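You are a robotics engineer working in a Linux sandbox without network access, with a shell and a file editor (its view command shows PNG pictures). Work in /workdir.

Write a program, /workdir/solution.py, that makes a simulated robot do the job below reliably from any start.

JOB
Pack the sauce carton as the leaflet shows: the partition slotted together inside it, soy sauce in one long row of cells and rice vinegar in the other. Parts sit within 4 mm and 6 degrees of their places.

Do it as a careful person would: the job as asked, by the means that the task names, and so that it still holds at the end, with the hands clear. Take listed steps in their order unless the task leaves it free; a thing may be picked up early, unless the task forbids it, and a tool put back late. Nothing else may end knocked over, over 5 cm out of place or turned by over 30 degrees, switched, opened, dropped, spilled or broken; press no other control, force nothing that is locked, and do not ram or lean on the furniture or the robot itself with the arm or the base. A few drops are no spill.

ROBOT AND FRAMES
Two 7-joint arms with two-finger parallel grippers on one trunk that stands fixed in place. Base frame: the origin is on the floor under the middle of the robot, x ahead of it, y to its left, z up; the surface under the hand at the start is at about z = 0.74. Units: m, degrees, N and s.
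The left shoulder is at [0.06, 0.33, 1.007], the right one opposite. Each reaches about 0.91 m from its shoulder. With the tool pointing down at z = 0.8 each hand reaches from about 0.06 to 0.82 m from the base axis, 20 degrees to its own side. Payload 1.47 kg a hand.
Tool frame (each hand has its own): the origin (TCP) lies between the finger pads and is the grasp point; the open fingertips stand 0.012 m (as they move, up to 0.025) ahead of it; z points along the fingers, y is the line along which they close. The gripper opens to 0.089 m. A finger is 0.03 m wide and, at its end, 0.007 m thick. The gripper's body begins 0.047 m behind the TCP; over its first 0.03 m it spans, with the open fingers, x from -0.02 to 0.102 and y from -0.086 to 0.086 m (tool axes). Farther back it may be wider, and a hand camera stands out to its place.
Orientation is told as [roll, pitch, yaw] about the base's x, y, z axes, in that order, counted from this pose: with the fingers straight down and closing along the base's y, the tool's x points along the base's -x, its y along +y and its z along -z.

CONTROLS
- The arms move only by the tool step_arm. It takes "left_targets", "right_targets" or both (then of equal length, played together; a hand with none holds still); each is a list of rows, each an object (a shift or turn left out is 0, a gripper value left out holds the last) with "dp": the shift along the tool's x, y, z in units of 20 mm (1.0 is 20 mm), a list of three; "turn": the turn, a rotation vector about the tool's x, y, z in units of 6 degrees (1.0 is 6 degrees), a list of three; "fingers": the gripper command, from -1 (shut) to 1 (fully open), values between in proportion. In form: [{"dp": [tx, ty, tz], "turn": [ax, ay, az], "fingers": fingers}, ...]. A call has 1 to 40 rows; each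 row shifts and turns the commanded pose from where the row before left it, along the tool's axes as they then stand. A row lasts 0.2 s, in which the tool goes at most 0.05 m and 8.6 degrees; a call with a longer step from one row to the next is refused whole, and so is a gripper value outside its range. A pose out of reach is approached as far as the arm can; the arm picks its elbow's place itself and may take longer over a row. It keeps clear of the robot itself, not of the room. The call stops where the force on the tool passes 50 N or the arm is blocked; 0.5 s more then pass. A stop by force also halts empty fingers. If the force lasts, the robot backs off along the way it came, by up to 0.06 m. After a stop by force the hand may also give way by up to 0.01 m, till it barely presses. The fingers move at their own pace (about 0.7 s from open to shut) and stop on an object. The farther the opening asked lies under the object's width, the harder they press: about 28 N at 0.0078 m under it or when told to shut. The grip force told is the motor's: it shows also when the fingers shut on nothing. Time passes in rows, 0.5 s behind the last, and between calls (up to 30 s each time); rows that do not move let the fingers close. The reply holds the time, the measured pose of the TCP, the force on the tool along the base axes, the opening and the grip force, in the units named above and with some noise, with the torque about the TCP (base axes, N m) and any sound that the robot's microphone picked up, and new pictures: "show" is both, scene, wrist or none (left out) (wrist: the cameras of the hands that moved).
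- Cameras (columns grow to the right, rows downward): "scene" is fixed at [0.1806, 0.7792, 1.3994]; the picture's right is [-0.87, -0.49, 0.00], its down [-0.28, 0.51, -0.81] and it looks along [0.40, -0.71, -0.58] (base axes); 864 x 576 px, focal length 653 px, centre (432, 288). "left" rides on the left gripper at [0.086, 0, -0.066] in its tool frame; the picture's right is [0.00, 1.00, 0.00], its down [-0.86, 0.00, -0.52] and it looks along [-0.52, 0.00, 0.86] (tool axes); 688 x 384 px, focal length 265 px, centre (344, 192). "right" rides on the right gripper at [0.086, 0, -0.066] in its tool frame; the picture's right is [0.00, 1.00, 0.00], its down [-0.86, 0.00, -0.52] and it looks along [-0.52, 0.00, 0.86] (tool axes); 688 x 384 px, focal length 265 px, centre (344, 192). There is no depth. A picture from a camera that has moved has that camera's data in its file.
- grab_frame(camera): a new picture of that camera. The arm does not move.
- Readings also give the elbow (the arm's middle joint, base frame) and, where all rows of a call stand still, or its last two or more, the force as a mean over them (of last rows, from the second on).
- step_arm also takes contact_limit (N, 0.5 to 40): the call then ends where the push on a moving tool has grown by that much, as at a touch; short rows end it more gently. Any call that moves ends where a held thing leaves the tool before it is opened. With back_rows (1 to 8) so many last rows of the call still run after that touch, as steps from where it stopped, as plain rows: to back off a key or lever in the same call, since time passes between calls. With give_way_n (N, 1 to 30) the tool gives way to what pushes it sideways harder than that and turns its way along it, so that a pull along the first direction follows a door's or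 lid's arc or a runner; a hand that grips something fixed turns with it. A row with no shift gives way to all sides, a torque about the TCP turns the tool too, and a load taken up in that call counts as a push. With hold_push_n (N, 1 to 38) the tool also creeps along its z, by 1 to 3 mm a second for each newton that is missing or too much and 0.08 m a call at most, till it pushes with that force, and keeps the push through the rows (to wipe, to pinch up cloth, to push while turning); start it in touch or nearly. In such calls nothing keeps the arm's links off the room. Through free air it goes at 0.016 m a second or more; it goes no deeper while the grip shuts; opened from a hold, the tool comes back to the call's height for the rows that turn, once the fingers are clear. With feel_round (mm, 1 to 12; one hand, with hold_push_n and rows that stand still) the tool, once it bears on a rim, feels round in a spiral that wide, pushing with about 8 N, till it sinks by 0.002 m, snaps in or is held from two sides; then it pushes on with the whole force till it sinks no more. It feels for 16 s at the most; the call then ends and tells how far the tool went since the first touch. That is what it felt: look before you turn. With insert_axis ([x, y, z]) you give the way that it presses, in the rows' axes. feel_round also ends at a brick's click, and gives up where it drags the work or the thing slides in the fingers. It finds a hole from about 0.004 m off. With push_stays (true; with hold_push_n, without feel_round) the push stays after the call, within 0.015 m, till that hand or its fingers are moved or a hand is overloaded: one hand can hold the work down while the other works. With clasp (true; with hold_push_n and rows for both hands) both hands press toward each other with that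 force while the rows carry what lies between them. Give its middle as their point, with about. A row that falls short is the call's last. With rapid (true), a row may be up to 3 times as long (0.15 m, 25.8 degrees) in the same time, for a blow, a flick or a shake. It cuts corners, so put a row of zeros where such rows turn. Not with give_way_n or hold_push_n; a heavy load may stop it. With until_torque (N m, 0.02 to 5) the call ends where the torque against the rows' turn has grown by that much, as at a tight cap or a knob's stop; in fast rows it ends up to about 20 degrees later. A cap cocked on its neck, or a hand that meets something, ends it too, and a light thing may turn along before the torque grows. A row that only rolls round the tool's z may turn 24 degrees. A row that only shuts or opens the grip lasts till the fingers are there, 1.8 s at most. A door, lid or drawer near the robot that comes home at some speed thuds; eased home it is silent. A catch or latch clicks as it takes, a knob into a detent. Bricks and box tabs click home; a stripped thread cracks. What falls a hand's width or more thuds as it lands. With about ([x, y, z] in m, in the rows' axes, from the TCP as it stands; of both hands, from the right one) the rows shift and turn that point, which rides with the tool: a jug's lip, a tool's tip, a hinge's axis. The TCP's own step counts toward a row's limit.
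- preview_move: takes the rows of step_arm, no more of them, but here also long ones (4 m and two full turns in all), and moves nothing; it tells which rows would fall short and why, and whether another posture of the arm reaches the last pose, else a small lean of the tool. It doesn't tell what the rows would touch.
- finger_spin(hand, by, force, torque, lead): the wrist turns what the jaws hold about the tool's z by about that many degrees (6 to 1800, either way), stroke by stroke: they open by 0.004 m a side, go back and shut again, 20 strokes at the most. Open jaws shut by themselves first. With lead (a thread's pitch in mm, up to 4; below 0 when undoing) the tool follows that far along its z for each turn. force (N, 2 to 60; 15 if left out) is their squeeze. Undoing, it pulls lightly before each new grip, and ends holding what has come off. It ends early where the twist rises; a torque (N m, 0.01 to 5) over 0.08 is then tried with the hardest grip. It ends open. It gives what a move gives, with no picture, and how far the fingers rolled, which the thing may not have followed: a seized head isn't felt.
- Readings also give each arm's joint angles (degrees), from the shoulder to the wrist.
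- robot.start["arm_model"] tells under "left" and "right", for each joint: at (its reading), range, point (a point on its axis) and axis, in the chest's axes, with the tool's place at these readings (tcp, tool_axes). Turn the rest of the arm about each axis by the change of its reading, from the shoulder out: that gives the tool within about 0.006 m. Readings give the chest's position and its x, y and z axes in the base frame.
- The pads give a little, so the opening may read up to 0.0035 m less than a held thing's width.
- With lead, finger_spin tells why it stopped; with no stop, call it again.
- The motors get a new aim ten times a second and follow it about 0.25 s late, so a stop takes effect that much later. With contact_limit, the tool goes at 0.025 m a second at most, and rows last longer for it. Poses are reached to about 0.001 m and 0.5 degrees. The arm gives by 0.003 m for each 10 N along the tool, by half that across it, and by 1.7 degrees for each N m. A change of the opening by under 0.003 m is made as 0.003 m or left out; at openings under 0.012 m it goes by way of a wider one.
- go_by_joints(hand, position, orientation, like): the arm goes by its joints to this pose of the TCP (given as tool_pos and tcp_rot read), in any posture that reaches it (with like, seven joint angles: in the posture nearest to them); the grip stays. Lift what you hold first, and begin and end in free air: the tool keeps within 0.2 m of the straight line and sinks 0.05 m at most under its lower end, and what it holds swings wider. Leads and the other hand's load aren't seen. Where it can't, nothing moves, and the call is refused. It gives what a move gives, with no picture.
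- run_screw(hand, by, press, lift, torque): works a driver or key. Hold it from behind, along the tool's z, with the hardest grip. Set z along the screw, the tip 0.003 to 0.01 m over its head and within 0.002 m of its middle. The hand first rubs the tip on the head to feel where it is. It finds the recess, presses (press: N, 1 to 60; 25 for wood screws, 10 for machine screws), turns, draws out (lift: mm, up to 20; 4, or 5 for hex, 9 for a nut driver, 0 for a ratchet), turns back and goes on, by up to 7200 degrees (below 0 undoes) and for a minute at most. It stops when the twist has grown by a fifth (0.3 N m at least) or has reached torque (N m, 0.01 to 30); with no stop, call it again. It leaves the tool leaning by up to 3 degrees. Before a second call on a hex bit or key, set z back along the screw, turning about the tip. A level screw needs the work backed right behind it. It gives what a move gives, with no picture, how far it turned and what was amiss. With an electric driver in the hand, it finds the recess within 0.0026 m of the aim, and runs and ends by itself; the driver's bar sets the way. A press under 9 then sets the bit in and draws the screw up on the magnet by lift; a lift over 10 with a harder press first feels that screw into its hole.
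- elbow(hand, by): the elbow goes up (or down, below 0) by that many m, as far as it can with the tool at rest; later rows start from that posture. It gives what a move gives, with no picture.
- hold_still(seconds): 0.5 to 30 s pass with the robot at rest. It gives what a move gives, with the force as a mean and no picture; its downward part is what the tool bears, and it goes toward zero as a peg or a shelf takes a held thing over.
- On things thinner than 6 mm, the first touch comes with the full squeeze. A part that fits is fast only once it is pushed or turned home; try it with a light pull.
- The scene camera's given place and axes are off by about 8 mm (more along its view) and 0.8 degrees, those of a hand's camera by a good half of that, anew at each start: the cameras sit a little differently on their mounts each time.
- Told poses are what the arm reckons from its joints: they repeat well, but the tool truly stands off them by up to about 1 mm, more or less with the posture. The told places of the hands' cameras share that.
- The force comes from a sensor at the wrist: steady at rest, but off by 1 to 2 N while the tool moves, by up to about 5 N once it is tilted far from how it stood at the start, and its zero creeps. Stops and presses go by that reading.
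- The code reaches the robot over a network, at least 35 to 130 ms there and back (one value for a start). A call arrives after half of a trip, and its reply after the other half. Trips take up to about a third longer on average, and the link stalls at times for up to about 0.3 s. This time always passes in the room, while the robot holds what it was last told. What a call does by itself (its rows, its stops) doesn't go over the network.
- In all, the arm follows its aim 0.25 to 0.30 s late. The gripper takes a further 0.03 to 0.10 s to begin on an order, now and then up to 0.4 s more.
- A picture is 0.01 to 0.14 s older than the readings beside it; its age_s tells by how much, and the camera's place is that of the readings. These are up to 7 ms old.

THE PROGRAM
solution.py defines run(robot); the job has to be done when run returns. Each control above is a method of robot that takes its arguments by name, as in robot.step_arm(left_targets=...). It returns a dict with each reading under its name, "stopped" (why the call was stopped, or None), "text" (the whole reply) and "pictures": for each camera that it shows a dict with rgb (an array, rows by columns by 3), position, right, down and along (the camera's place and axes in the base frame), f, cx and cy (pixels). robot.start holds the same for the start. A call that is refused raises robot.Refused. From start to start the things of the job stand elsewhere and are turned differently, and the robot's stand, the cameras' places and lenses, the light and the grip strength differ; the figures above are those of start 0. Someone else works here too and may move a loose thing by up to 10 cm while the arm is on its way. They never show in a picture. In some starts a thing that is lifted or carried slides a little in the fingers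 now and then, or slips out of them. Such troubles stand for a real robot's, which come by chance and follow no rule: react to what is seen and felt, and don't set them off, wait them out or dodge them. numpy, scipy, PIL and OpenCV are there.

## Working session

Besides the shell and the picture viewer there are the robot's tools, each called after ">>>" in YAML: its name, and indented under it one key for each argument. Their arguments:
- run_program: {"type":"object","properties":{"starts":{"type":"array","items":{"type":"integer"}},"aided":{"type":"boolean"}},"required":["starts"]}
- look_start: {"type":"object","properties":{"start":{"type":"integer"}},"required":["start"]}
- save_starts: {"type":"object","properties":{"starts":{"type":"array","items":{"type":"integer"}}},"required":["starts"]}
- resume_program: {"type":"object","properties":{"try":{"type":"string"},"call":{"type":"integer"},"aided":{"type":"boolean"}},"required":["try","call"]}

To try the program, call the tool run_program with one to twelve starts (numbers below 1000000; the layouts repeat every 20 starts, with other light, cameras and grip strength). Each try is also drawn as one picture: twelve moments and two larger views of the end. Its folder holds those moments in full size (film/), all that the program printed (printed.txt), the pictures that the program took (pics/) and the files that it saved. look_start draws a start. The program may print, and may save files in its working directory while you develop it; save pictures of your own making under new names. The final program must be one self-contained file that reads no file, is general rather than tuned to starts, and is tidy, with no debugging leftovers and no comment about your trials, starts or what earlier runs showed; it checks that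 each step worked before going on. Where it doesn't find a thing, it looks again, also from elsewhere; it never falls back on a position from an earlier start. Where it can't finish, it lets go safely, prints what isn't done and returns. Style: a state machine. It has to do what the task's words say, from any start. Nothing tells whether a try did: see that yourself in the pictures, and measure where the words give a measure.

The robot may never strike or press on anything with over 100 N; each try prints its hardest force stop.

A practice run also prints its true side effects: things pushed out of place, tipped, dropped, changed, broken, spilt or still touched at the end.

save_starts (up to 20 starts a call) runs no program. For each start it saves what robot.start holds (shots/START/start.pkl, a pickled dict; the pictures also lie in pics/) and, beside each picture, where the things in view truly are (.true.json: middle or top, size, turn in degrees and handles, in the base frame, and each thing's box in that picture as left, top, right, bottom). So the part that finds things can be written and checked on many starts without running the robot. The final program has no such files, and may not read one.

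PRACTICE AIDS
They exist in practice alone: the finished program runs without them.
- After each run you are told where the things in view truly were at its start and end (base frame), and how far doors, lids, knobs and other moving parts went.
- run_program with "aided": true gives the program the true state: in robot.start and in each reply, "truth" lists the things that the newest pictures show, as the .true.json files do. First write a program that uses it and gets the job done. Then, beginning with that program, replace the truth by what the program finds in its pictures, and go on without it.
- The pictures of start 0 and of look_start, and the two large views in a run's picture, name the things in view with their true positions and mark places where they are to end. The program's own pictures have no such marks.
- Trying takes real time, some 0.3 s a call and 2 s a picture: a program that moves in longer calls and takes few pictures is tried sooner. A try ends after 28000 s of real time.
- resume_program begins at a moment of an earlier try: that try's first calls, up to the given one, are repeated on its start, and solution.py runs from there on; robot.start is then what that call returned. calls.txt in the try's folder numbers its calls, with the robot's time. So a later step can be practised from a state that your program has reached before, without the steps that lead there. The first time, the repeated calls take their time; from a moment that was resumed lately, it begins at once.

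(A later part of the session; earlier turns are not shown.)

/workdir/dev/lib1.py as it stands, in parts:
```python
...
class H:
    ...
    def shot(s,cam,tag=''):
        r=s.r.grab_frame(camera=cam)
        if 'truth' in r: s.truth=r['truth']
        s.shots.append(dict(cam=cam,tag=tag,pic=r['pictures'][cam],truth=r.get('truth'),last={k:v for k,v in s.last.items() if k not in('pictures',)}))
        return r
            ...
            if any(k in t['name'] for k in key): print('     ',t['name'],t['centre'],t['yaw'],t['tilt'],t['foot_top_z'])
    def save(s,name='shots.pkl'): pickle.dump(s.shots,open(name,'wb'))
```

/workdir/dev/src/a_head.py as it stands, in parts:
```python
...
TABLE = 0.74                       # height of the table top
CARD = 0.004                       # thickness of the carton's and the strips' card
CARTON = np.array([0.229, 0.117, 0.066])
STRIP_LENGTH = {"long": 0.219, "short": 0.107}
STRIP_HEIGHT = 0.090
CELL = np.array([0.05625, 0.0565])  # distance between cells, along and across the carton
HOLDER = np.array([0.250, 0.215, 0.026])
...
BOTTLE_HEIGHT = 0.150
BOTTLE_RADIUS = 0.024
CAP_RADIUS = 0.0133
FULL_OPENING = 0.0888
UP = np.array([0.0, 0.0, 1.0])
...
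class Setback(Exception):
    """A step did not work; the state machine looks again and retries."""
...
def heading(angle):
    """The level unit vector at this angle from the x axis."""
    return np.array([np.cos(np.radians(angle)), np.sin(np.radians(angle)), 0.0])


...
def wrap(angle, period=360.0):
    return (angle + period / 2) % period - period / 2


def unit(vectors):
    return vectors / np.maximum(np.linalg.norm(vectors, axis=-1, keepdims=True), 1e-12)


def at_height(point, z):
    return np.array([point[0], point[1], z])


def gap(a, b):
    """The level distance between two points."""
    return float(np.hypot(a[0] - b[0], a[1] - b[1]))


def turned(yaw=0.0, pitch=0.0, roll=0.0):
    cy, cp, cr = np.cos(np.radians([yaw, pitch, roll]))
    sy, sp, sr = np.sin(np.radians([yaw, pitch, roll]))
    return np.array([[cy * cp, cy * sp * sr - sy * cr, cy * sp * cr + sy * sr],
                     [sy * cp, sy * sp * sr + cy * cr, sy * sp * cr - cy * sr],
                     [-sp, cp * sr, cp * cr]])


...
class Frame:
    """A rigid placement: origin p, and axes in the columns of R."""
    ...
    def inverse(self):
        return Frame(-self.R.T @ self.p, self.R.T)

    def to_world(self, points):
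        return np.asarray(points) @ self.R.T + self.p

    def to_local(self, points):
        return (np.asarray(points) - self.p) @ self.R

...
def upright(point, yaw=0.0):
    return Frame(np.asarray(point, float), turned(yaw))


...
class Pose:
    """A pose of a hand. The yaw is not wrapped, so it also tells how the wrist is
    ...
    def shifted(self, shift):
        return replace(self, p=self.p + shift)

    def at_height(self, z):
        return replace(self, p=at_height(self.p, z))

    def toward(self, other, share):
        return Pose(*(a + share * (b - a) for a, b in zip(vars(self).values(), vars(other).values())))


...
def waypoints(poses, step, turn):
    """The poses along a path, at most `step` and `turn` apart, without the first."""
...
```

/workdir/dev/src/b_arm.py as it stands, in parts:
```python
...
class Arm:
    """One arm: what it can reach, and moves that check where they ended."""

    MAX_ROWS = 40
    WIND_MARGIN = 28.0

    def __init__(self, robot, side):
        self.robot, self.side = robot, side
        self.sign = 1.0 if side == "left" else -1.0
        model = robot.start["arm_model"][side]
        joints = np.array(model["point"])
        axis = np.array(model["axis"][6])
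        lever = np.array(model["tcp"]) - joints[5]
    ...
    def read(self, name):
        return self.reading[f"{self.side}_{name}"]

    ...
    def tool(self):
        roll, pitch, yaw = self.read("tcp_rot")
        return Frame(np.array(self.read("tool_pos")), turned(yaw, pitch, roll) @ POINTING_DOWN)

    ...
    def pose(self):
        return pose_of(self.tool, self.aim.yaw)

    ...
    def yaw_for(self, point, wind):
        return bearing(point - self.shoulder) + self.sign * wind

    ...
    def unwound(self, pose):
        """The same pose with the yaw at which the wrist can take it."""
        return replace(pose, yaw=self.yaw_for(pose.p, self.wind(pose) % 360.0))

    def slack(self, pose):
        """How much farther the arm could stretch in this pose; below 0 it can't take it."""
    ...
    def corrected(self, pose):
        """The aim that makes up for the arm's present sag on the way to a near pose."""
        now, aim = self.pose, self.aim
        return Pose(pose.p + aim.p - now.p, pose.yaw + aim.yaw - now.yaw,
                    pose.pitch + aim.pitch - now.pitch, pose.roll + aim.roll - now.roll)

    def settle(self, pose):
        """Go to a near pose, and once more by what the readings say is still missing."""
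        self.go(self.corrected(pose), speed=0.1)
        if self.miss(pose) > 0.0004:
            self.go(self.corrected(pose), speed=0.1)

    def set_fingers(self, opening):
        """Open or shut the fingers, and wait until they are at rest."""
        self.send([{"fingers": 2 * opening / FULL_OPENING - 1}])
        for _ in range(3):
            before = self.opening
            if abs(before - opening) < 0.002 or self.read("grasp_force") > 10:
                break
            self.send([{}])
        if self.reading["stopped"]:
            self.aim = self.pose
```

```bash
cd /workdir/dev/src; sed -i 's/WIND_MARGIN = 28.0/WIND_MARGIN = 20.0/' b_arm.py; cat > c_world.py <<'E'
# ----------------------------------------------------------------------------------
# What is on the table, and what a hand may run into
# ----------------------------------------------------------------------------------
BOTTLE_PROFILE = np.array([[0.000, 0.0240], [0.075, 0.0240], [0.090, 0.0215], [0.108, 0.0150],
                           [0.120, 0.0125], [0.128, CAP_RADIUS], [0.150, CAP_RADIUS]])
LEAFLET = np.array([0.420, 0.193, 0.265])    # width, and the depth and height of its slope


@dataclass(eq=False)
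class Part:
    """A strip or a bottle. Its frame stands in the middle of its foot, z up, and for a
    strip x along its length. `seat` is its place in the carton's frame once it is in."""
    kind: str
    frame: Frame
    seat: np.ndarray = None
    tries: int = 0

    @property
    def is_strip(self):
        return self.kind in STRIP_LENGTH

    @property
    def size(self):
        return np.array([STRIP_LENGTH[self.kind], CARD, STRIP_HEIGHT])

    def balls(self):
        """Balls (x, y, z, radius) in its own frame that together stand for its shape."""
        if self.is_strip:
            half = STRIP_LENGTH[self.kind] / 2 - CARD
            return np.array([[x, 0, z, CARD] for x in np.linspace(-half, half, 9)
                             for z in np.linspace(CARD, STRIP_HEIGHT - CARD, 4)])
        foot = [[*(0.018 * heading(a))[:2], 0.006, 0.006] for a in range(0, 360, 45)]
        return np.array(foot + [[0, 0, z, BOTTLE_RADIUS] for z in (0.024, 0.05, 0.075)])

    def distance(self, points):
        if self.is_strip:
            return box_distance(points, self.frame, self.size)
        local = self.frame.to_local(points)
        side = np.hypot(local[:, 0], local[:, 1]) - np.interp(local[:, 2], *BOTTLE_PROFILE.T)
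        end = np.abs(local[:, 2] - BOTTLE_HEIGHT / 2) - BOTTLE_HEIGHT / 2
        return np.hypot(np.maximum(side, 0), np.maximum(end, 0)) + np.minimum(np.maximum(side, end), 0)


def box_distance(points, foot, size):
    """The signed distance from a box whose bottom face is centred on the frame `foot`."""
    over = np.abs(foot.to_local(points) - size[2] / 2 * UP) - size / 2
    return np.linalg.norm(np.maximum(over, 0), axis=1) + np.minimum(over.max(axis=1), 0)


def carton_walls(carton):
    length, width, height = CARTON
    return ([(carton @ upright([0, side * (width - CARD) / 2, 0]), np.array([length, CARD, height]))
             for side in (1, -1)]
            + [(carton @ upright([side * (length - CARD) / 2, 0, 0]), np.array([CARD, width, height]))
               for side in (1, -1)])


def leaflet_board(leaflet):
    """The slanted board as a box; the leaflet's frame is on its front foot, y to its back."""
    slope = np.degrees(np.arctan2(LEAFLET[1], LEAFLET[2]))
    return (leaflet @ Frame(np.zeros(3), turned(roll=-slope)),
            np.array([LEAFLET[0], 0.006, np.hypot(*LEAFLET[1:])]))


def gripper_balls(opening):
    """Balls (x, y, z, radius) in the tool frame that stand for the gripper and its camera."""
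    half = opening / 2
    tip = 0.025 - 0.013 * (opening / FULL_OPENING) ** 2
    finger = [[x, half + r, tip - back, r] for x in (-0.011, 0, 0.011)
              for back, r in ((0.004, 0.004), (0.014, 0.005), (0.026, 0.006), (0.038, 0.007))]
    links = [[x, half + 0.014, tip - 0.052, 0.011] for x in (-0.008, 0.008)]
    links += [[0, 0.028 + 0.7 * half, tip - 0.076, 0.021], [0, 0.038 + 0.5 * half, -0.075, 0.026],
              [0, 0.018, -0.105, 0.040], [0, 0.018, -0.140, 0.040]]
    side = np.array(finger + links)
    rest = [[0.094, 0, -0.079, 0.028], [0.065, 0, -0.110, 0.020], [-0.060, 0, -0.135, 0.030],
            [0, 0, -0.190, 0.050], [0, 0, -0.250, 0.065]]
    return np.vstack([side, side * [1, -1, 1, 1], rest])


def moved_balls(frame, balls):
    return np.column_stack([frame.to_world(balls[:, :3]), balls[:, 3]])


@dataclass
class World:
    carton: Frame = None
    holder: Frame = None
    leaflet: Frame = None
    parts: list = field(default_factory=list)

    def loose(self, kind):
        return [part for part in self.parts if part.kind == kind and part.seat is None]

    def packed(self, *kinds):
        return [part for part in self.parts if part.seat is not None and (not kinds or part.kind in kinds)]

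    def move_carton(self, carton):
        """Take in a new place of the carton; what is packed goes with it."""
        if self.carton is not None:
            carton = upright(carton.p, self.carton.yaw + wrap(carton.yaw - self.carton.yaw, 180))
            for part in self.packed():
                part.frame = carton @ self.carton.inverse() @ part.frame
        self.carton = carton

    def boxes(self):
        boxes = carton_walls(self.carton) if self.carton else []
        if self.holder:
            boxes.append((self.holder, HOLDER))
        if self.leaflet:
            boxes.append(leaflet_board(self.leaflet))
        return boxes

    def clearance(self, balls, without=()):
        """The smallest gap between these balls and anything on the table."""
        points = balls[:, :3]
        distances = [points[:, 2] - TABLE]
        distances += [box_distance(points, *box) for box in self.boxes()]
        distances += [part.distance(points) for part in self.parts if part not in without]
        return float((np.min(distances, axis=0) - balls[:, 3]).min())

    def clearance_along(self, poses, balls, without=()):
        steps = [poses[0]] + waypoints(poses, 0.012, 6.0)
        return self.clearance(np.vstack([moved_balls(pose.frame, balls) for pose in steps]), without)


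def seats(kind):
    """The places of this kind of part in the carton's frame."""
    if kind == "long":
        return [np.array([0, 0, CARD])]
    if kind == "short":
        return [np.array([k * CELL[0], 0, CARD]) for k in (0, 1, -1)]
    row = 0.5 if kind == "soy" else -0.5
    return [np.array([k * CELL[0], row * CELL[1], CARD]) for k in (-1.5, -0.5, 0.5, 1.5)]


E
cat > e_plan.py <<'E'
# ----------------------------------------------------------------------------------
# Planning
# ----------------------------------------------------------------------------------
STRIP_GRIP = STRIP_HEIGHT - 0.008        # the tool point's height on a strip
BOTTLE_GRIP = BOTTLE_HEIGHT - 0.010      # and on a bottle
PARTITION_TOP = TABLE + CARD + STRIP_HEIGHT
WINDS = (180, 150, 210, 120, 240, 90, 270, 60, 300)


def highest(arm, pose, z):
    """The pose raised to z, or as near to that as the arm reaches."""
    while z > pose.p[2] and arm.slack(pose.at_height(z)) < 0:
        z -= 0.01
    return pose.at_height(max(z, pose.p[2]))


def route(world, arm, start, goal, balls, without=()):
    """The lowest path from start to goal (up, across, down) that is in reach and keeps
    the balls, given in the tool frame, clear of everything; None if there is none."""
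    ends = min(world.clearance(moved_balls(pose.frame, balls), without) for pose in (start, goal))
    wanted = min(0.014, ends - 0.001)
    middle = start.toward(goal, 0.5)
    inward = unit(at_height(arm.shoulder - middle.p, 0))
    across = np.cross(UP, unit(at_height(goal.p - start.p, 0)))
    detours = [None, 0.08 * inward, 0.09 * across, -0.09 * across, 0.18 * inward, -0.12 * inward]
    for detour in detours:
        for z in max(start.p[2], goal.p[2]) + np.array([0, 0.02, 0.045, 0.075, 0.11, 0.15, 0.2]):
            via = [] if detour is None else [middle.shifted(detour).at_height(z)]
            path = [start, highest(arm, start, z), *via, highest(arm, goal, z), goal]
            path = [start] + [b for a, b in zip(path, path[1:]) if not same_pose(a, b)]
            if len(path) == 1:
                return [goal]
            steps = waypoints(path, 0.04, 15.0)
            lowest_slack = min(0.0, arm.slack(start))
            if (all(arm.slack(pose) >= lowest_slack for pose in steps)
                    and world.clearance_along(path, balls, without) >= wanted):
                return path[1:]
    return None


def same_pose(a, b):
    return np.linalg.norm(a.p - b.p) < 1e-5 and abs(a.yaw - b.yaw) + abs(a.pitch - b.pitch) < 1e-3


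def open_width(part):
    return 0.030 if part.is_strip else 0.050


def grasps(arm, part, frame, pitch):
    """The poses in which the arm could hold this part, standing upright at `frame`."""
    if part.is_strip:
        point = frame.p + STRIP_GRIP * UP
        poses = [arm.unwound(Pose(point, frame.yaw + flip, pitch)) for flip in (0, 180)]
        return sorted(poses, key=lambda pose: abs(arm.wind(pose) - 180))
    point = frame.p + BOTTLE_GRIP * UP
    return [Pose(point, arm.yaw_for(point, wind), pitch) for wind in WINDS]


def is_free(world, arm, pose, rise, opening, part):
    """Whether the hand can come down to this pose from `rise` above it."""
    above = pose.shifted(rise * UP)
    return (min(arm.slack(pose), arm.slack(above)) >= 0.004
            and world.clearance_along([above, pose], gripper_balls(opening), [part]) >= 0.003)


@dataclass
class Carry:
    """A way to take a part to a place: the hand's poses at both ends."""
    arm: Arm
    pick: Pose
    place: Pose


def hover_rise(part, target):
    """How far over its place a part is held before it goes in."""
    clear = TABLE + CARTON[2] if part.kind == "long" else PARTITION_TOP
    return clear + 0.016 - target.p[2]


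def plan_carry(world, arms, part, target, pitches=(0, 15, 25, 33, 40)):
    """The least tilted grasp with which an arm can take the part to the target frame."""
    lift = 0.05
    rise = hover_rise(part, target)
    stop_short = 0.036 if part.kind == "short" else 0.0
    release = 0.016 if part.is_strip else 0.040
    for pitch, arm in itertools.product(pitches, arms):
        picks = [pose for pose in grasps(arm, part, part.frame, pitch)
                 if is_free(world, arm, pose, 0.07, open_width(part), part)][:2]
        if not picks:
            continue
        places = [pose for pose in grasps(arm, part, target, pitch)
                  if is_free(world, arm, pose.shifted(stop_short * UP), rise - stop_short, release, part)][:2]
        for pick, place in itertools.product(picks, places):
            balls = np.vstack([gripper_balls(0.03), moved_balls(pick.frame.inverse() @ part.frame, part.balls())])
            if route(world, arm, pick.shifted(lift * UP), place.shifted(rise * UP), balls, [part]):
                return Carry(arm, pick, place)
    return None


E
cd /workdir; cat > dev/aided1.py <<'E'
import pickle
def run(robot):
    L,R=Arm(robot,'left'),Arm(robot,'right')
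    log=open('log.txt','w'); shots=[]
    def P(*a): print(*a,file=log,flush=True)
    W=World(); state={'truth':robot.start['truth'],'last':robot.start}
    KIND={'long partition strip':'long','short partition strip':'short','soy sauce bottle':'soy','rice vinegar bottle':'vinegar'}
    def frame(t): return upright(np.array(t['centre'])-t['size'][2]/2*UP,t['yaw'])
    def update(T,add=False):
        for t in T:
            if t['name']=='open sauce carton':
                f=upright(at_height(t['centre'],TABLE),t['yaw'])
                if W.carton is not None and gap(f.p,W.carton.p)>0.006: P('   MOVED carton',np.round(f.p-W.carton.p,3),wrap(f.yaw-W.carton.yaw,180))
                W.move_carton(f)
            elif t['name']=='strip holder':
                f=frame(t)
                if W.holder is not None and gap(f.p,W.holder.p)>0.004: P('   MOVED holder',np.round(f.p-W.holder.p,3))
                W.holder=f
            elif t['name']=='leaflet':
                f=upright(at_height(t['centre'],TABLE),t['yaw'])@upright([0,-0.0965,0])
                if W.leaflet is not None and gap(f.p,W.leaflet.p)>0.004: P('   MOVED leaflet',np.round(f.p-W.leaflet.p,3))
                W.leaflet=f
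        for name,k in KIND.items():
            ts=[t for t in T if t['name']==name]; ps=[p for p in W.parts if p.kind==k]
            pairs=sorted([(np.linalg.norm(frame(t).p-p.frame.p),i,j) for i,t in enumerate(ts) for j,p in enumerate(ps)]); ui=set();uj=set()
            for d,i,j in pairs:
                if i in ui or j in uj or (add and d>0.01): continue
                ui.add(i);uj.add(j)
                if d>0.005 and ps[j] is not state.get('held'): P('   MOVED',k,np.round(ps[j].frame.p,3),np.round(frame(ts[i]).p-ps[j].frame.p,3),ts[i]['tilt'],'hand',np.round(state['arm'].tool.p,3))
                ps[j].frame=frame(ts[i]); ps[j].t=ts[i]
            for i,t in enumerate(ts):
                if i not in ui and add: p=Part(k,frame(t)); p.t=t; W.parts.append(p)
    def shot(arm,tag,add=False,cam=None):
        r=robot.grab_frame(camera=cam or arm.side); state['arm']=arm
        pic=dict(r['pictures'][cam or arm.side])
        shots.append(dict(cam=cam or arm.side,tag=tag,pic=pic,truth=r['truth'],p=arm.tool.p,R=arm.tool.R,w=arm.opening)); update(r['truth'],add)
    def go(arm,*poses,**k):
        state['arm']=arm
        try: return arm.go(*poses,**k)
        finally:
            h=state.get('held')
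            if h is not None: h.frame=arm.tool@state['rel']
            update(arm.reading['truth'])
            extra=[l for l in arm.reading['text'].split('\n') if not l.startswith(('left','right','chest','t:','stop'))]
            if extra: P('     text',extra)
            if h is not None:
                v=arm.tool.to_local(h.t['centre'])*1e3
                if np.abs(v-state['v']).max()>1.7 or abs(h.t['tilt']-state['tilt'])>1.5: P('     SLIDE t',arm.reading['t'],'z',round(arm.tool.p[2],3),state['phase'],np.round(v-state['v'],1),'tilt',h.t['tilt'],'w',arm.opening,arm.read('grasp_force'))
                state['v']=v; state['tilt']=h.t['tilt']
    def travel(arm,goal,opening=None,load=None):
        b=gripper_balls(max(arm.opening,opening or 0))
        if load: b=np.vstack([b,moved_balls(state['rel'],load.balls())])
        r=route(W,arm,arm.aim,goal,b,[load])
        if r is None: raise Setback('no route')
        go(arm,*r,opening=opening)
    def park(a):
        p=np.array([0.30,a.sign*0.50,1.10]); travel(a,Pose(p,a.yaw_for(p,180)))
    def campose(a,target,wind,pitch,dist,row=0.0):
        y=a.yaw_for(target,wind); F=Pose(np.zeros(3),y,pitch).frame
        ray=F.R@unit(np.array([-0.517,0,0.856])+row*np.array([-0.856,0,-0.517]))
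        return Pose(target-dist*ray-F.R@[0.086,0,-0.066],y,pitch)
    update(robot.start['truth'],True); state['arm']=L
    for a in (L,R):
        p=np.array([0.30,a.sign*0.50,1.10]); a.go(highest(a,a.aim,1.10),Pose(p,a.yaw_for(p,180)))
    shot(L,'scene',True,'scene')
    for a,pts in ((R,[(0.46,-0.46),(0.72,-0.36),(0.50,-0.10)]),(L,[(0.52,0.38),(0.70,0.12),(0.45,0.02)])):
        for x,y in pts:
            a.go(campose(a,np.array([x,y,TABLE]),180,31,0.47)); shot(a,'survey',True)
        n=0
        for wind,pitch,dist in ((75,12,0.27),(180,20,0.25),(285,12,0.27)):
            for pull in (0,0.04,0.08,0.12):
                q=campose(a,W.carton.p+0.066*UP,wind,pitch,dist,-0.15); q=q.shifted(pull*unit(at_height(a.shoulder-q.p,0)))
                if a.slack(q)>0 and W.clearance(moved_balls(q.frame,gripper_balls(0.089)))>0.02:
                    try: travel(a,q); shot(a,'carton',True)
                    except Setback as e: P('view',e)
                    break
        if a is L:
            for wind,pitch,dist in ((180,20,0.27),(95,15,0.25)):
                q=campose(a,W.holder.p+0.09*UP,wind,pitch,dist,-0.15)
                if a.slack(q)>0:
                    try: travel(a,q); shot(a,'holder',True)
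                    except Setback as e: P('view',e)
        else: park(a)
    P('found',[(k,len(W.loose(k))) for k in KIND.values()],W.leaflet is not None,W.holder is not None)
    if W.carton.R[:2,1]@np.array([1.0,0.4])<0: W.carton=W.carton@upright([0,0,0],180)
    cur=L; nshots=0
    def tgt(kind,seat): return W.carton@upright(seat,90 if kind=='short' else 0)
    for kind in ('long','short','soy','vinegar'):
        S=seats(kind)
        if kind in('soy','vinegar'): S.sort(key=lambda s:-gap(W.carton.to_world(s),R.shoulder))
        for seat in S:
            for attempt in range(3):
                plan=None
                for arms in ([L],) if kind in STRIP_LENGTH else ([R],[L]):
                    for part in sorted(W.loose(kind),key=lambda p:gap(p.frame.p,W.carton.p)):
                        if part.t['tilt']>8 or part.tries>2: continue
                        plan=plan_carry(W,arms,part,tgt(kind,seat))
                        if plan: break
                    if plan: break
                if not plan: P(kind,seat,'NO PLAN'); break
                a=plan.arm; part.tries+=1
                P(kind,np.round(seat[:2],3),a.side,'pitch',plan.pick.pitch,'winds',round(a.wind(plan.pick)),round(a.wind(plan.place)),'t',a.reading['t'])
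                try:
                    if a is not cur: park(cur); cur=a
                    p0=part.frame.p
                    travel(a,plan.pick.shifted(0.07*UP),open_width(part)); shot(a,'above '+kind)
                    if gap(p0,part.frame.p)>0.003: continue
                    go(a,a.corrected(plan.pick.shifted(0.04*UP)),speed=0.1)
                    if gap(p0,part.frame.p)>0.003: P('  late move'); continue
                    if go(a,a.corrected(plan.pick),touch=8): raise Setback('touch on way down')
                    a.set_fingers(0); shot(a,'gripped '+kind)
                    state.update(held=part,rel=a.tool.inverse()@part.frame,v=a.tool.to_local(part.t['centre'])*1e3,tilt=part.t['tilt'],phase='lift')
                    for dz in (0.012,0.025,0.05): go(a,plan.pick.shifted(dz*UP),speed=0.04)
                    state['phase']='carry'
                    rise=hover_rise(part,tgt(kind,seat)); c0=W.carton
                    travel(a,plan.place.shifted(rise*UP),load=part); shot(a,'hover '+kind)
                    state['phase']='insert'
                    if gap(c0.p,W.carton.p)>0.003:
                        pl=[q for q in grasps(a,part,tgt(kind,seat),plan.pick.pitch) if a.slack(q.shifted(rise*UP))>0]
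                        plan.place=min(pl,key=lambda q:abs(q.yaw-a.aim.yaw)); travel(a,plan.place.shifted(rise*UP),load=part)
                    goal=replace(plan.place,p=at_height(tgt(kind,seat).p,plan.place.p[2]))
                    for off in (0,0.0015,-0.0015,0.003,-0.003):
                        g=goal.shifted(off*heading(goal.yaw))
                        a.settle(g.shifted((rise-0.008)*UP))
                        hit=go(a,a.corrected(g.shifted(-0.004*UP)),touch=2.5 if part.is_strip else 4)
                        short=a.tool.p[2]-g.p[2]; P('   in: off',off,hit,round(short,4))
                        if short<(0.048 if kind=='short' else 0.035): break
                        go(a,g.shifted(rise*UP),speed=0.05)
                    state['held']=None
                    a.set_fingers(0.016 if part.is_strip else 0.04); part.frame=tgt(kind,seat); part.seat=seat
                    go(a,highest(a,a.aim,0.90 if part.is_strip else 0.95),speed=0.08); shot(a,'placed '+kind)
                    e=tgt(kind,seat).to_local(part.frame.p); P('   end',np.round(e*1e3,1),round(wrap(part.frame.yaw-tgt(kind,seat).yaw,180)) if part.is_strip else '',part.t['tilt'])
                    break
                except Setback as e:
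                    P('   SETBACK',e,'t',a.reading['t'],np.round(a.tool.p,3),'w',a.opening,state.get('phase'))
                    held=state.get('held'); a.reading=robot.hold_still(seconds=2.0); shot(a,'setback'); state['held']=None
                    P('     part now',part.t['centre'],part.t['tilt'],'was',np.round(p0,3),a.opening)
                    a.set_fingers(open_width(part))
                    try: go(a,highest(a,a.aim,max(a.aim.p[2],0.97)))
                    except Setback as e: P('   ',e)
                    shot(a,'setback2'); P('     part now',part.t['centre'],part.t['tilt'])
    try:
        q=campose(cur,W.carton.p+0.12*UP,180,31,0.27); travel(cur,q); shot(cur,'final'); park(cur)
    except Setback as e: P(e)
    shot(cur,'final',cam='scene')
    for s in shots: s['pic']['rgb']=cv2.imencode('.png',s['pic']['rgb'])[1]
    pickle.dump(shots,open('shots.pkl','wb'))
E
cat dev/src/a_head.py dev/src/b_arm.py dev/src/c_world.py dev/src/e_plan.py dev/aided1.py > solution.py; python3 -c "import solution"; df -h /workdir | tail -1; du -sh runs/004_start0
```

```text
/dev/vda        252G  1.8G   80G   3% /
51M	runs/004_start0
```

>>> run_program:
  starts: [1,2]
  aided: true

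```text
start 1: the program ran to its end; ended at 461 s after 328 calls; force stops 0; side effects: sauce vinegar on the floor; picture: runs/007_start1/film.png
truly, at the start (base frame, m): open sauce carton middle [0.627, 0.09, 0.773], turned 77.0 degrees; long partition strip middle [0.562, 0.368, 0.795], turned -92.0 degrees; short partition strip middle [0.5, 0.311, 0.795], turned -92.0 degrees; short partition strip middle [0.629, 0.424, 0.795], turned -92.0 degrees; short partition strip middle [0.449, 0.429, 0.795], turned -92.0 degrees; soy sauce bottle middle [0.482, -0.005, 0.815], turned 28.0 degrees; soy sauce bottle middle [0.472, -0.266, 0.815], turned -9.0 degrees; soy sauce bottle middle [0.593, -0.191, 0.815], turned 25.0 degrees; soy sauce bottle middle [0.415, -0.407, 0.815], turned 141.0 degrees; rice vinegar bottle middle [0.563, -0.108, 0.815], turned 3.0 degrees; rice vinegar bottle middle [0.818, -0.315, 0.815], turned 178.0 degrees; rice vinegar bottle middle [0.661, -0.271, 0.815], turned 98.0 degrees; rice vinegar bottle middle [0.71, -0.144, 0.815], turned 57.0 degrees; strip holder middle [0.537, 0.368, 0.753], turned -92.0 degrees
truly, at the end (base frame, m): open sauce carton middle [0.609, 0.125, 0.773], turned 88.0 degrees; long partition strip middle [0.599, 0.125, 0.746], turned 88.0 degrees; short partition strip middle [0.608, 0.127, 0.793], turned 14.0 degrees; short partition strip middle [0.606, 0.04, 0.782], turned 177.0 degrees; short partition strip middle [0.612, 0.234, 0.793], turned 178.0 degrees; soy sauce bottle middle [0.699, 0.06, 0.763], turned 164.0 degrees; soy sauce bottle middle [0.591, 0.204, 0.803], turned 96.0 degrees; soy sauce bottle middle [0.59, 0.153, 0.803], turned 54.0 degrees; soy sauce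 bottle middle [0.626, 0.107, 0.8], turned 69.0 degrees; rice vinegar bottle middle [0.49, 0.006, 0.764], turned 35.0 degrees; rice vinegar bottle middle [0.561, 0.014, 0.839], turned -170.0 degrees; rice vinegar bottle middle [0.442, 0.127, 0.764], turned -92.0 degrees; rice vinegar bottle middle [0.183, 0.456, 0.024], turned -102.0 degrees; strip holder middle [0.537, 0.368, 0.753], turned -92.0 degrees

start 2: the program ran to its end; ended at 512 s after 350 calls; force stops 0; side effects: sauce soy was dropped, not set down; sauce vinegar was dropped, not set down; sauce soy was dropped, not set down; picture: runs/007_start2/film.png
truly, at the start (base frame, m): open sauce carton middle [0.39, -0.095, 0.773], turned -143.0 degrees; long partition strip middle [0.522, 0.229, 0.795], turned -75.0 degrees; short partition strip middle [0.478, 0.158, 0.795], turned -75.0 degrees; short partition strip middle [0.57, 0.302, 0.795], turned -75.0 degrees; short partition strip middle [0.396, 0.256, 0.795], turned -75.0 degrees; soy sauce bottle middle [0.565, -0.191, 0.815], turned 21.0 degrees; soy sauce bottle middle [0.518, -0.345, 0.815], turned -8.0 degrees; soy sauce bottle middle [0.353, -0.499, 0.815], turned -174.0 degrees; soy sauce bottle middle [0.41, -0.327, 0.815], turned -170.0 degrees; rice vinegar bottle middle [0.651, -0.332, 0.815], turned -94.0 degrees; rice vinegar bottle middle [0.427, -0.526, 0.815], turned -91.0 degrees; rice vinegar bottle middle [0.571, -0.49, 0.815], turned 61.0 degrees; rice vinegar bottle middle [0.296, -0.343, 0.815], turned 146.0 degrees; strip holder middle [0.497, 0.223, 0.753], turned -75.0 degrees
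truly, at the end (base frame, m): open sauce carton middle [0.381, -0.061, 0.773], turned -163.0 degrees; long partition strip middle [0.392, -0.094, 0.781], turned 17.0 degrees; short partition strip middle [0.403, -0.048, 0.827], turned -87.0 degrees; short partition strip middle [0.437, -0.04, 0.823], turned -76.0 degrees; short partition strip middle [0.257, -0.084, 0.782], turned -73.0 degrees; soy sauce bottle middle [0.456, -0.01, 0.819], turned 28.0 degrees; soy sauce bottle middle [0.355, -0.086, 0.802], turned -9.0 degrees; soy sauce bottle middle [0.304, -0.104, 0.803], turned -158.0 degrees; soy sauce bottle middle [0.418, -0.069, 0.803], turned -160.0 degrees; rice vinegar bottle middle [0.307, 0.085, 0.764], turned 17.0 degrees; rice vinegar bottle middle [0.256, 0.071, 0.764], turned 18.0 degrees; rice vinegar bottle middle [0.571, -0.49, 0.815], turned 61.0 degrees; rice vinegar bottle middle [0.367, 0.081, 0.764], turned -151.0 degrees
```

```bash
cd /workdir; for s in 1 2; do cat $(ls -d runs/*_start$s | tail -1)/log.txt | tr '\n' '|' | sed 's/|\([a-z]\)/\n\1/g; s/  */ /g' | cut -c1-400; echo; done
```

```text
found [('long', 1), ('short', 3), ('soy', 4), ('vinegar', 4)] True True
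long [0. 0.] left pitch 0 winds 264 100 t 61.0| SLIDE t 81.0 z 0.904 carry [-0.1 0.1 4.4] tilt 0 w 0.004 21.3| in: off 0 True 0.0048| MOVED long [0.627 0.09 0.744] [-0.028 0.006 -0.01 ] 40 hand [0.626 0.09 0.9 ]| end [ 0.5 -28.6 -10. ] 0 40
short [0. 0.] left pitch 0 winds 90 190 t 88.9| in: off 0 True 0.0362| MOVED short [0.627 0.09 0.744] [ 0.002 -0.001 0.033] 6 hand [0.627 0.09 0.9 ]| end [ 2.2 -0.5 33. ] 0 6
short [0.056 0. ] left pitch 0 winds 259 195 t 112.3| in: off 0 True 0.0364| MOVED short [0.614 0.035 0.744] [ 0.003 -0.001 0.033] 6 hand [0.615 0.035 0.9 ]| end [ 2.9 -0.6 33. ] 0 6
short [-0.056 0. ] left pitch 0 winds 254 185 t 135.8| in: off 0 True 0.0607| in: off 0.0015 True 0.0351| MOVED short [0.64 0.145 0.744] [ 0.002 -0.001 0.033] 6 hand [0.638 0.145 0.9 ]| end [ 2.5 -0.3 33. ] 0 6
soy [-0.084 0.028] right pitch 33 winds 180 180 t 35.4| MOVED short [0.632 0.088 0.777] [ 0.003 0.013 -0.002] 14 hand [0.676 0.167 1.001]| MOVED short [0.644 0.143 0.777] [ 0.003 0.016 -0.006] 18 hand [0.676 0.167 1.001]| SLIDE t 184.5 z 1.001 carry [-4.8 -0.4 -1.9] tilt 3 w 0.026 23.1| SETBACK the right arm did not get to its pose: out of reach t 184.5 [0.676 0.167 1.001] w 0.026 carry| part now 
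soy [-0.084 0.028] right pitch 33 winds 180 210 t 190.4| SETBACK the right arm did not get to its pose: out of reach t 193.5 [ 0.594 -0.195 0.946] w 0.0504 carry| part now [0.593, -0.191, 0.815] 0 was [ 0.593 -0.191 0.74 ] 0.0504| part now [0.593, -0.191, 0.815] 0
soy [-0.084 0.028] right pitch 33 winds 180 210 t 197.8| MOVED carton [0. 0.007 0. ] 2.0| MOVED short [0.636 0.167 0.777] [-0.001 0.009 -0.007] 26 hand [0.663 0.168 0.989]| MOVED carton [-0.002 0.017 0. ] 4.0| MOVED short [0.623 0.2 0.772] [-0.007 0.001 0.011] 19 hand [0.659 0.182 0.946]| in: off 0 True 0.0617| MOVED short [0.616 0.201 0.783] [ 0.002 -0.008 0.005] 12 hand [0.658 0.181 0.99 ]| MOVE
soy [-0.028 0.028] right pitch 25 winds 180 180 t 241.9| in: off 0 True 0.0658| in: off 0.0015 True 0.0668| in: off -0.0015 True 0.0649| in: off 0.003 True 0.0667| in: off -0.003 True 0.064| MOVED soy [0.637 0.152 0.744] [-0.037 0.001 0.029] 73 hand [0.639 0.155 0.99 ]| end [ 0.4 -37.2 29. ] 73
soy [0.028 0.028] right pitch 15 winds 180 150 t 287.5| SLIDE t 297.5 z 0.894 lift [-3.2 -0.7 13.7] tilt 0 w 0.0264 23.1| MOVED short [0.602 0.068 0.783] [ 0.005 -0.001 -0.014] 3 hand [0.636 0.097 1.008]| SETBACK the right arm did not get to its pose: out of reach t 304.3 [0.636 0.097 1.008] w 0.0264 carry| part now [0.637, 0.101, 0.928] 2 was [ 0.415 -0.407 0.74 ] 0.0264| MOVED short [0.606 0.067
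soy [0.028125 0.02825 0.004 ] NO PLAN
soy [0.084375 0.02825 0.004 ] NO PLAN
vinegar [-0.084 -0.028] left pitch 0 winds 180 150 t 169.6| SLIDE t 329.7 z 0.988 carry [ 45.7 53.6 110.7] tilt 35 w 0.0 18.9| SETBACK the left arm did not get to its pose: stopped in row 7 (left hand): the held thing left the tool; the commanded pose is now the measured one t 329.7 [0.572 0.061 0.988] w 0.0 carry| part now [0.569, -0.01, 0.813] 35 was [ 0.563 -0.108 0.74 ] 0.0| part now [0.569, -
vinegar [-0.084 -0.028] left pitch 33 winds 180 150 t 334.5| SETBACK the left arm did not get to its pose: out of reach t 351.9 [0.583 0.212 0.988] w 0.026 insert| part now [0.582, 0.213, 0.919] 1 was [ 0.71 -0.144 0.74 ] 0.026| MOVED short [0.612 0.229 0.76 ] [0.002 0. 0.006] 43 hand [0.584 0.212 0.986]| MOVED short [0.606 0.059 0.765] [-0.002 -0.007 -0.001] 19 hand [0.584 0.212 0.986]| MOVED sho
vinegar [-0.084 -0.028] right pitch 40 winds 180 120 t 315.4| MOVED vinegar [0.3 0.228 0.622] [-0.117 0.228 -0.673] 90 hand [0.3 0.5 1.095]| text ['heard: thud']| SETBACK the left arm did not get to its pose: out of reach t 315.4 [ 0.299 -0.498 1.099] w 0.0499 insert| part now [0.661, -0.271, 0.815] 0 was [ 0.71 -0.144 0.74 ] 0.0499| part now [0.661, -0.271, 0.815] 0
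vinegar [-0.028125 -0.02825 0.004 ] NO PLAN
vinegar [ 0.028 -0.028] right pitch 15 winds 180 150 t 365.0| SETBACK the right arm did not get to its pose: out of reach t 370.1 [ 0.657 -0.272 0.939] w 0.0499 insert| part now [0.661, -0.271, 0.815] 0 was [ 0.661 -0.271 0.74 ] 0.0499| part now [0.661, -0.271, 0.815] 0
vinegar [ 0.028 -0.028] right pitch 15 winds 180 150 t 374.3| MOVED vinegar [ 0.569 -0.01 0.738] [-0.078 0.017 -0.049] 90 hand [0.578 0.1 0.989]| in: off 0 True 0.0811| in: off 0.0015 True 0.0805| in: off -0.0015 True 0.0802| in: off 0.003 True 0.0793| in: off -0.003 True 0.0803| MOVED vinegar [0.58 0.099 0.744] [-0.138 0.028 -0.055] 90 hand [0.58 0.102 0.99 ]| end [ -23.3 -138.7 -55. ] 90
vinegar [ 0.084 -0.028] right pitch 25 winds 180 180 t 411.4| MOVED long [0.597 0.125 0.716] [ 0.002 0. -0.01 ] 83 hand [0.578 0.043 0.976]| MOVED short [0.612 0.13 0.761] [-0.002 -0.003 -0.006] 18 hand [0.578 0.043 0.976]| MOVED short [0.604 0.049 0.761] [ 0.001 0.001 -0.011] 24 hand [0.578 0.043 0.976]| MOVED short [0.614 0.229 0.765] [ 0. -0.004 -0.013] 19 hand [0.578 0.043 0.976]| MOVED soy [0

found [('long', 1), ('short', 3), ('soy', 4), ('vinegar', 4)] True True
long [0. 0.] left pitch 0 winds 117 269 t 63.3| SLIDE t 78.5 z 0.903 carry [ 0.7 -1. 4.6] tilt 0 w 0.0039 25.8| in: off 0 True 0.0044| MOVED long [ 0.39 -0.095 0.744] [ 0.016 -0.02 -0.011] 43 hand [ 0.39 -0.094 0.9 ]| end [ -0.7 25.6 -11. ] 0 43
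short [0. 0.] left pitch 0 winds 127 179 t 86.9| in: off 0 True 0.0342| MOVED short [ 0.39 -0.095 0.744] [-0.001 0.003 0.032] 6 hand [ 0.39 -0.095 0.9 ]| end [-3. 1. 32.] 0 6
short [0.056 0. ] left pitch 0 winds 117 185 t 110.1| in: off 0 True 0.0355| MOVED short [ 0.345 -0.129 0.744] [-0.001 0.002 0.032] 6 hand [ 0.345 -0.129 0.9 ]| end [-2.1 0.3 32. ] 0 6
short [-0.056 0. ] left pitch 0 winds 108 173 t 133.7| SLIDE t 151.0 z 0.932 carry [ 0. -0.5 3.6] tilt 0 w 0.0039 25.6| in: off 0 True 0.0385| MOVED short [ 0.435 -0.061 0.744] [-0.001 0.002 0.032] 6 hand [ 0.434 -0.061 0.9 ]| end [-2.3 0.6 32. ] 0 6
soy [-0.084 0.028] right pitch 0 winds 180 180 t 36.4| MOVED carton [ 0.006 -0.009 0. ] 0.0| MOVED long [ 0.412 -0.124 0.733] [-0. -0. 0.007] 58 hand [ 0.475 -0.067 0.934]| MOVED short [ 0.35 -0.136 0.776] [ 0.008 -0.009 0.013] 9 hand [ 0.475 -0.067 0.934]| MOVED short [ 0.395 -0.101 0.776] [ 0.008 -0.01 0.013] 9 hand [ 0.475 -0.067 0.934]| MOVED short [ 0.44 -0.068 0.776] [ 0.008 -0.01 0.013] 9 h
soy [-0.028 0.028] right pitch 25 winds 180 180 t 216.6| MOVED carton [-0.003 0.006 0. ] -3.0| MOVED short [ 0.44 -0.074 0.775] [0.005 0.004 0.001] 7 hand [ 0.442 -0.113 0.99 ]| in: off 0 True 0.0593| in: off 0.0015 True 0.0597| in: off -0.0015 True 0.0589| in: off 0.003 True 0.059| in: off -0.003 True 0.0589| MOVED long [ 0.41 -0.115 0.733] [ 0.003 -0.005 0.002] 39 hand [ 0.442 -0.109 0.99 ]| MOV
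soy [0.028 0.028] right pitch 33 winds 180 180 t 263.6| in: off 0 True 0.0584| in: off 0.0015 True 0.0587| in: off -0.0015 True 0.057| in: off 0.003 True 0.0574| in: off -0.003 True 0.0563| MOVED soy [ 0.385 -0.132 0.744] [-0.003 0.011 -0.014] 54 hand [ 0.389 -0.132 0.99 ]| end [ -2.2 -11.5 -14. ] 54
soy [0.084 0.028] right pitch 0 winds 180 180 t 311.8| SLIDE t 325.2 z 0.99 carry [ 26.5 82.9 110.7] tilt 0 w 0.0 22.1| SETBACK the right arm did not get to its pose: stopped in row 5 (right hand): the held thing left the tool; the commanded pose is now the measured one t 325.2 [ 0.347 -0.395 0.99 ] w 0.0 carry| part now [0.358, -0.481, 0.815] 0 was [ 0.353 -0.499 0.74 ] 0.0| part now [0.358, -0.4
soy [0.084 0.028] right pitch 0 winds 180 180 t 330.2| SLIDE t 339.0 z 0.892 lift [ 2. 0.2 12.4] tilt 0 w 0.0264 27.0| MOVED short [ 0.336 -0.121 0.776] [0.005 0.002 0.001] 8 hand [ 0.336 -0.159 0.991]| in: off 0 True 0.0732| in: off 0.0015 True 0.0718| in: off -0.0015 True 0.073| in: off 0.003 True 0.0706| in: off -0.003 True 0.0716| MOVED soy [ 0.334 -0.156 0.744] [-0.001 0.01 -0.015] 55 hand [ 
vinegar [-0.084 -0.028] right pitch 0 winds 180 180 t 373.4| MOVED carton [-0.015 0.032 0. ] -10.0| MOVED short [ 0.33 -0.074 0.778] [-0.007 -0.002 0.001] 8 hand [ 0.459 -0.03 0.991]| MOVED short [ 0.38 -0.059 0.778] [0.008 0.004 0. ] 8 hand [ 0.459 -0.03 0.991]| SLIDE t 387.3 z 0.991 carry [-51.3 0.3 -24.2] tilt 53 w 0.0264 27.4| MOVED soy [ 0.361 -0.086 0.729] [0.001 0.026 0.017] 22 hand [ 0.459
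vinegar [-0.028125 -0.02825 0.004 ] NO PLAN
vinegar [ 0.028 -0.028] right pitch 0 winds 180 150 t 411.5| in: off 0 True 0.069| in: off 0.0015 True 0.0696| in: off -0.0015 True 0.068| in: off 0.003 True 0.0706| in: off -0.003 True 0.0663| MOVED vinegar [ 0.346 -0.042 0.744] [-0.039 0.127 -0.055] 90 hand [ 0.347 -0.04 0.99 ]| end [ -0. -133. -55.] 90
vinegar [ 0.084 -0.028] right pitch 0 winds 180 150 t 458.5| MOVED short [ 0.299 -0.077 0.79 ] [-0.043 -0.006 -0.052] 159 hand [ 0.292 -0.059 0.99 ]| in: off 0 True 0.0693| in: off 0.0015 True 0.0694| in: off -0.0015 True 0.0666| in: off 0.003 True 0.0694| in: off -0.003 True 0.0656| MOVED vinegar [ 0.292 -0.059 0.744] [-0.036 0.13 -0.055] 90 hand [ 0.293 -0.056 0.99 ]| end [ -3.4 -134.5 -55. ] 90
```

```bash
cd /workdir; cat > dev/shots.py <<'E'
import pickle,cv2,numpy as np,glob
def load(run):
    S=pickle.load(open(run+'/shots.pkl','rb'))
    for s in S:
        if s['pic']['rgb'].ndim<3: s['pic']['rgb']=cv2.imdecode(s['pic']['rgb'],1)
    return S
def sheet(ims,cols,out='dev/v.jpg',sc=1.0,labels=None):
    o=[]
    for i,im in enumerate(ims):
        im=cv2.resize(np.ascontiguousarray(im[:,:,::-1]),None,fx=sc,fy=sc,interpolation=cv2.INTER_CUBIC)
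        if labels: cv2.putText(im,str(labels[i]),(5,15),0,0.5,(255,255,255),1)
        o.append(im)
    H=max(i.shape[0] for i in o);W=max(i.shape[1] for i in o)
    o=[cv2.copyMakeBorder(i,0,H-i.shape[0],0,W-i.shape[1],0) for i in o]
    while len(o)%cols: o.append(np.zeros_like(o[0]))
    cv2.imwrite(out,np.vstack([np.hstack(o[i:i+cols]) for i in range(0,len(o),cols)]),[cv2.IMWRITE_JPEG_QUALITY,90])
E
python3 - <<'E'
import sys; sys.path.insert(0,'dev')
from shots import *
S=load('runs/007_start1')
print([(i,s['tag']) for i,s in enumerate(S)][:20])
for s in S:
    if 'long' in s['tag']:
        print(s['tag'],np.round(s['p'],4),np.round(s['R'][:,2],4),s['w'],[(t['centre'],t['yaw'],t['tilt']) for t in s['truth'] if 'long' in t['name']])
sel=[1,2,3,4,7,8]+[i for i,s in enumerate(S) if s['tag'] in('holder','hover long','placed long')][1:]
sheet([S[i]['pic']['rgb'] for i in sel],3,sc=0.85,labels=[S[i]['tag'] for i in sel])
E
grep -n "" runs/007_start1/calls.txt | sed -n 36,62p | tr '\n' ' '
```

```text
[(0, 'scene'), (1, 'survey'), (2, 'survey'), (3, 'survey'), (4, 'carton'), (5, 'carton'), (6, 'carton'), (7, 'survey'), (8, 'survey'), (9, 'survey'), (10, 'carton'), (11, 'carton'), (12, 'carton'), (13, 'holder'), (14, 'holder'), (15, 'above long'), (16, 'gripped long'), (17, 'hover long'), (18, 'placed long'), (19, 'above short')]
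above long [0.5611 0.3674 0.9018] [-1.0e-04 -3.5e-03 -1.0e+00] 0.0304 [([0.562, 0.368, 0.795], -92.0, 0)]
gripped long [0.5625 0.3678 0.8318] [-0.0034  0.0019 -1.    ] 0.004 [([0.562, 0.368, 0.795], -92.0, 0)]
hover long [0.626  0.0899 0.9044] [ 0.0026 -0.0042 -1.    ] 0.004 [([0.626, 0.09, 0.863], 77.0, 0)]
placed long [0.6265 0.0901 0.8996] [ 0.0026 -0.0042 -1.    ] 0.0161 [([0.599, 0.096, 0.779], 77.0, 40)]
36:36 70.0 s step_arm 37:37 71.2 s step_arm 38:38 71.3 s grab_frame 39:39 72.3 s step_arm 40:40 73.3 s step_arm 41:41 74.8 s step_arm 42:42 81.0 s step_arm 43:43 81.1 s grab_frame 44:44 81.9 s step_arm 45:45 82.7 s step_arm 46:46 86.2 s step_arm 47:47 87.3 s step_arm 48:48 88.9 s step_arm 49:49 88.9 s grab_frame 50:50 92.0 s step_arm 51:51 92.0 s grab_frame 52:52 93.2 s step_arm 53:53 95.6 s step_arm 54:54 96.8 s step_arm 55:55 96.8 s grab_frame 56:56 97.9 s step_arm 57:57 98.9 s step_arm 58:58 100.3 s step_arm 59:59 104.1 s step_arm 60:60 104.2 s grab_frame 61:61 105.8 s step_arm 62:62 106.7 s step_arm 
```

View /workdir/dev/v.jpg

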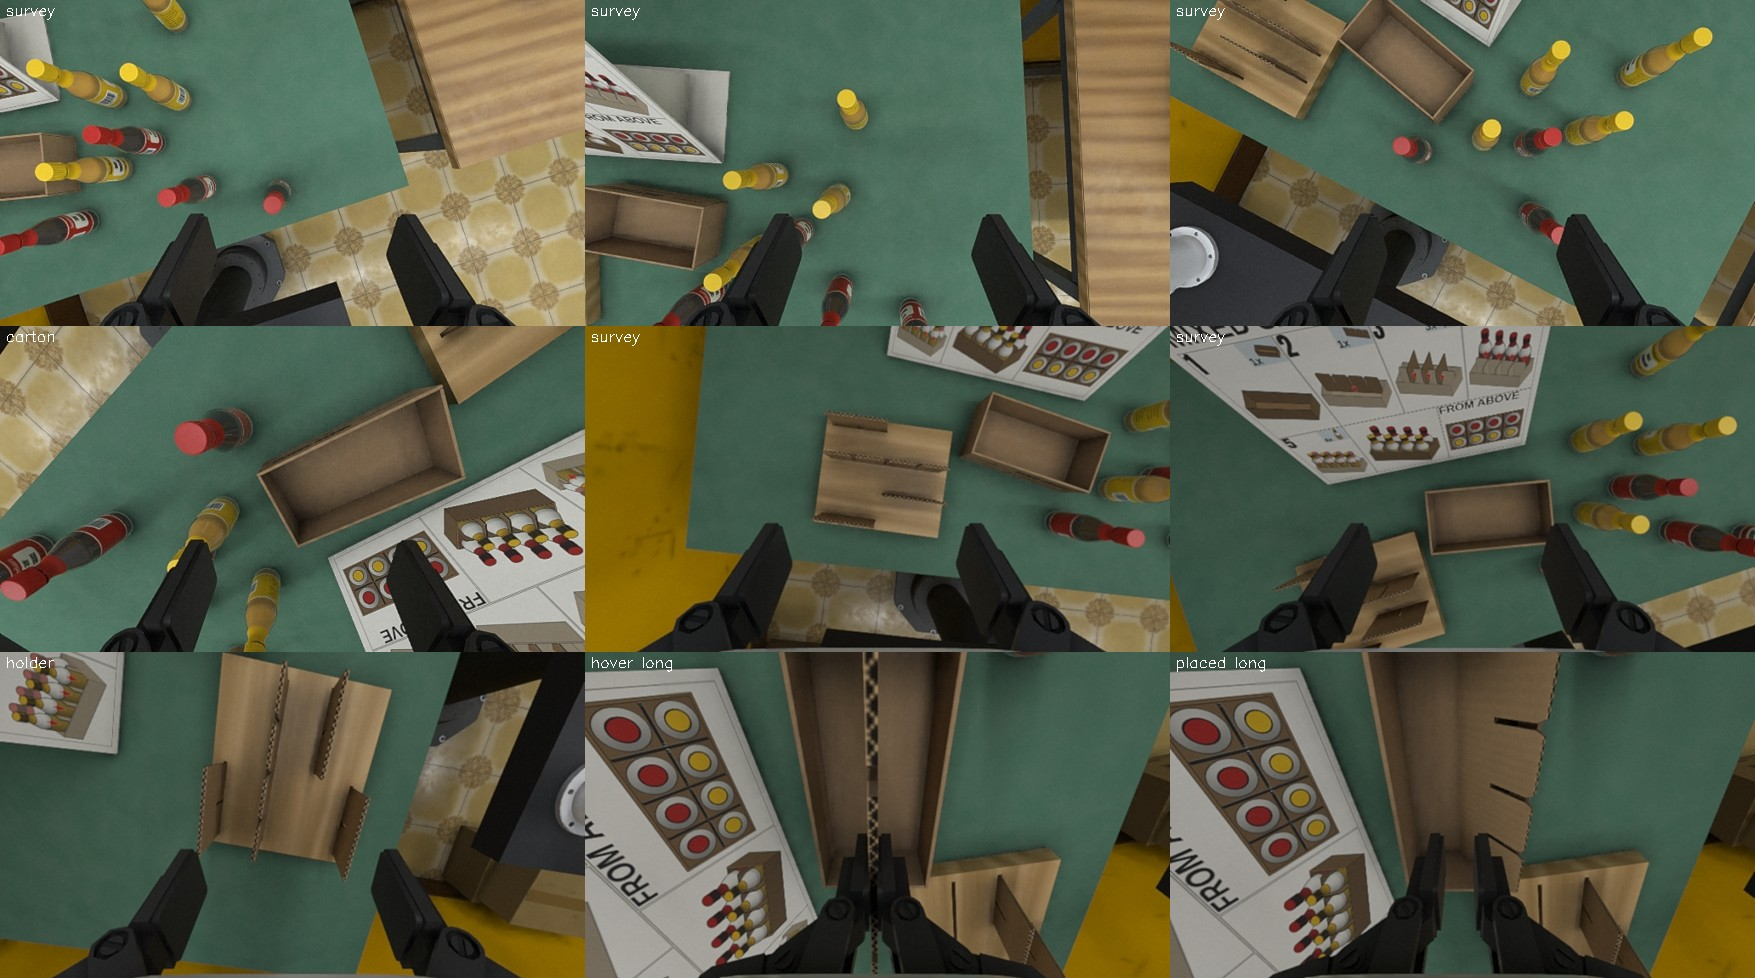

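```bash
cd /workdir; cat > solution.py <<'E'
import numpy as np
def run(robot):
    def tell(tag,r):
        t=[t for t in r['truth'] if 'long' in t['name']][0]
        print(tag,r['t'],r['left_tool_pos'],r['left_tcp_rot'],r['left_width'],r['left_ft_force'],t['centre'],t['tilt'],t['foot_top_z'])
    print('arm_model' in robot.start)
    tell('start',robot.start)
    tell('open',robot.step_arm(left_targets=[{'fingers':2*0.016/0.0888-1}]))
    for i in range(3): tell('wait',robot.hold_still(seconds=0.5))
    for i in range(4): tell('up',robot.step_arm(left_targets=[{'dp':[0,0,-0.5]}]))
    for i in range(3): tell('wait',robot.hold_still(seconds=0.5))
E
```

```text
(no output)
```

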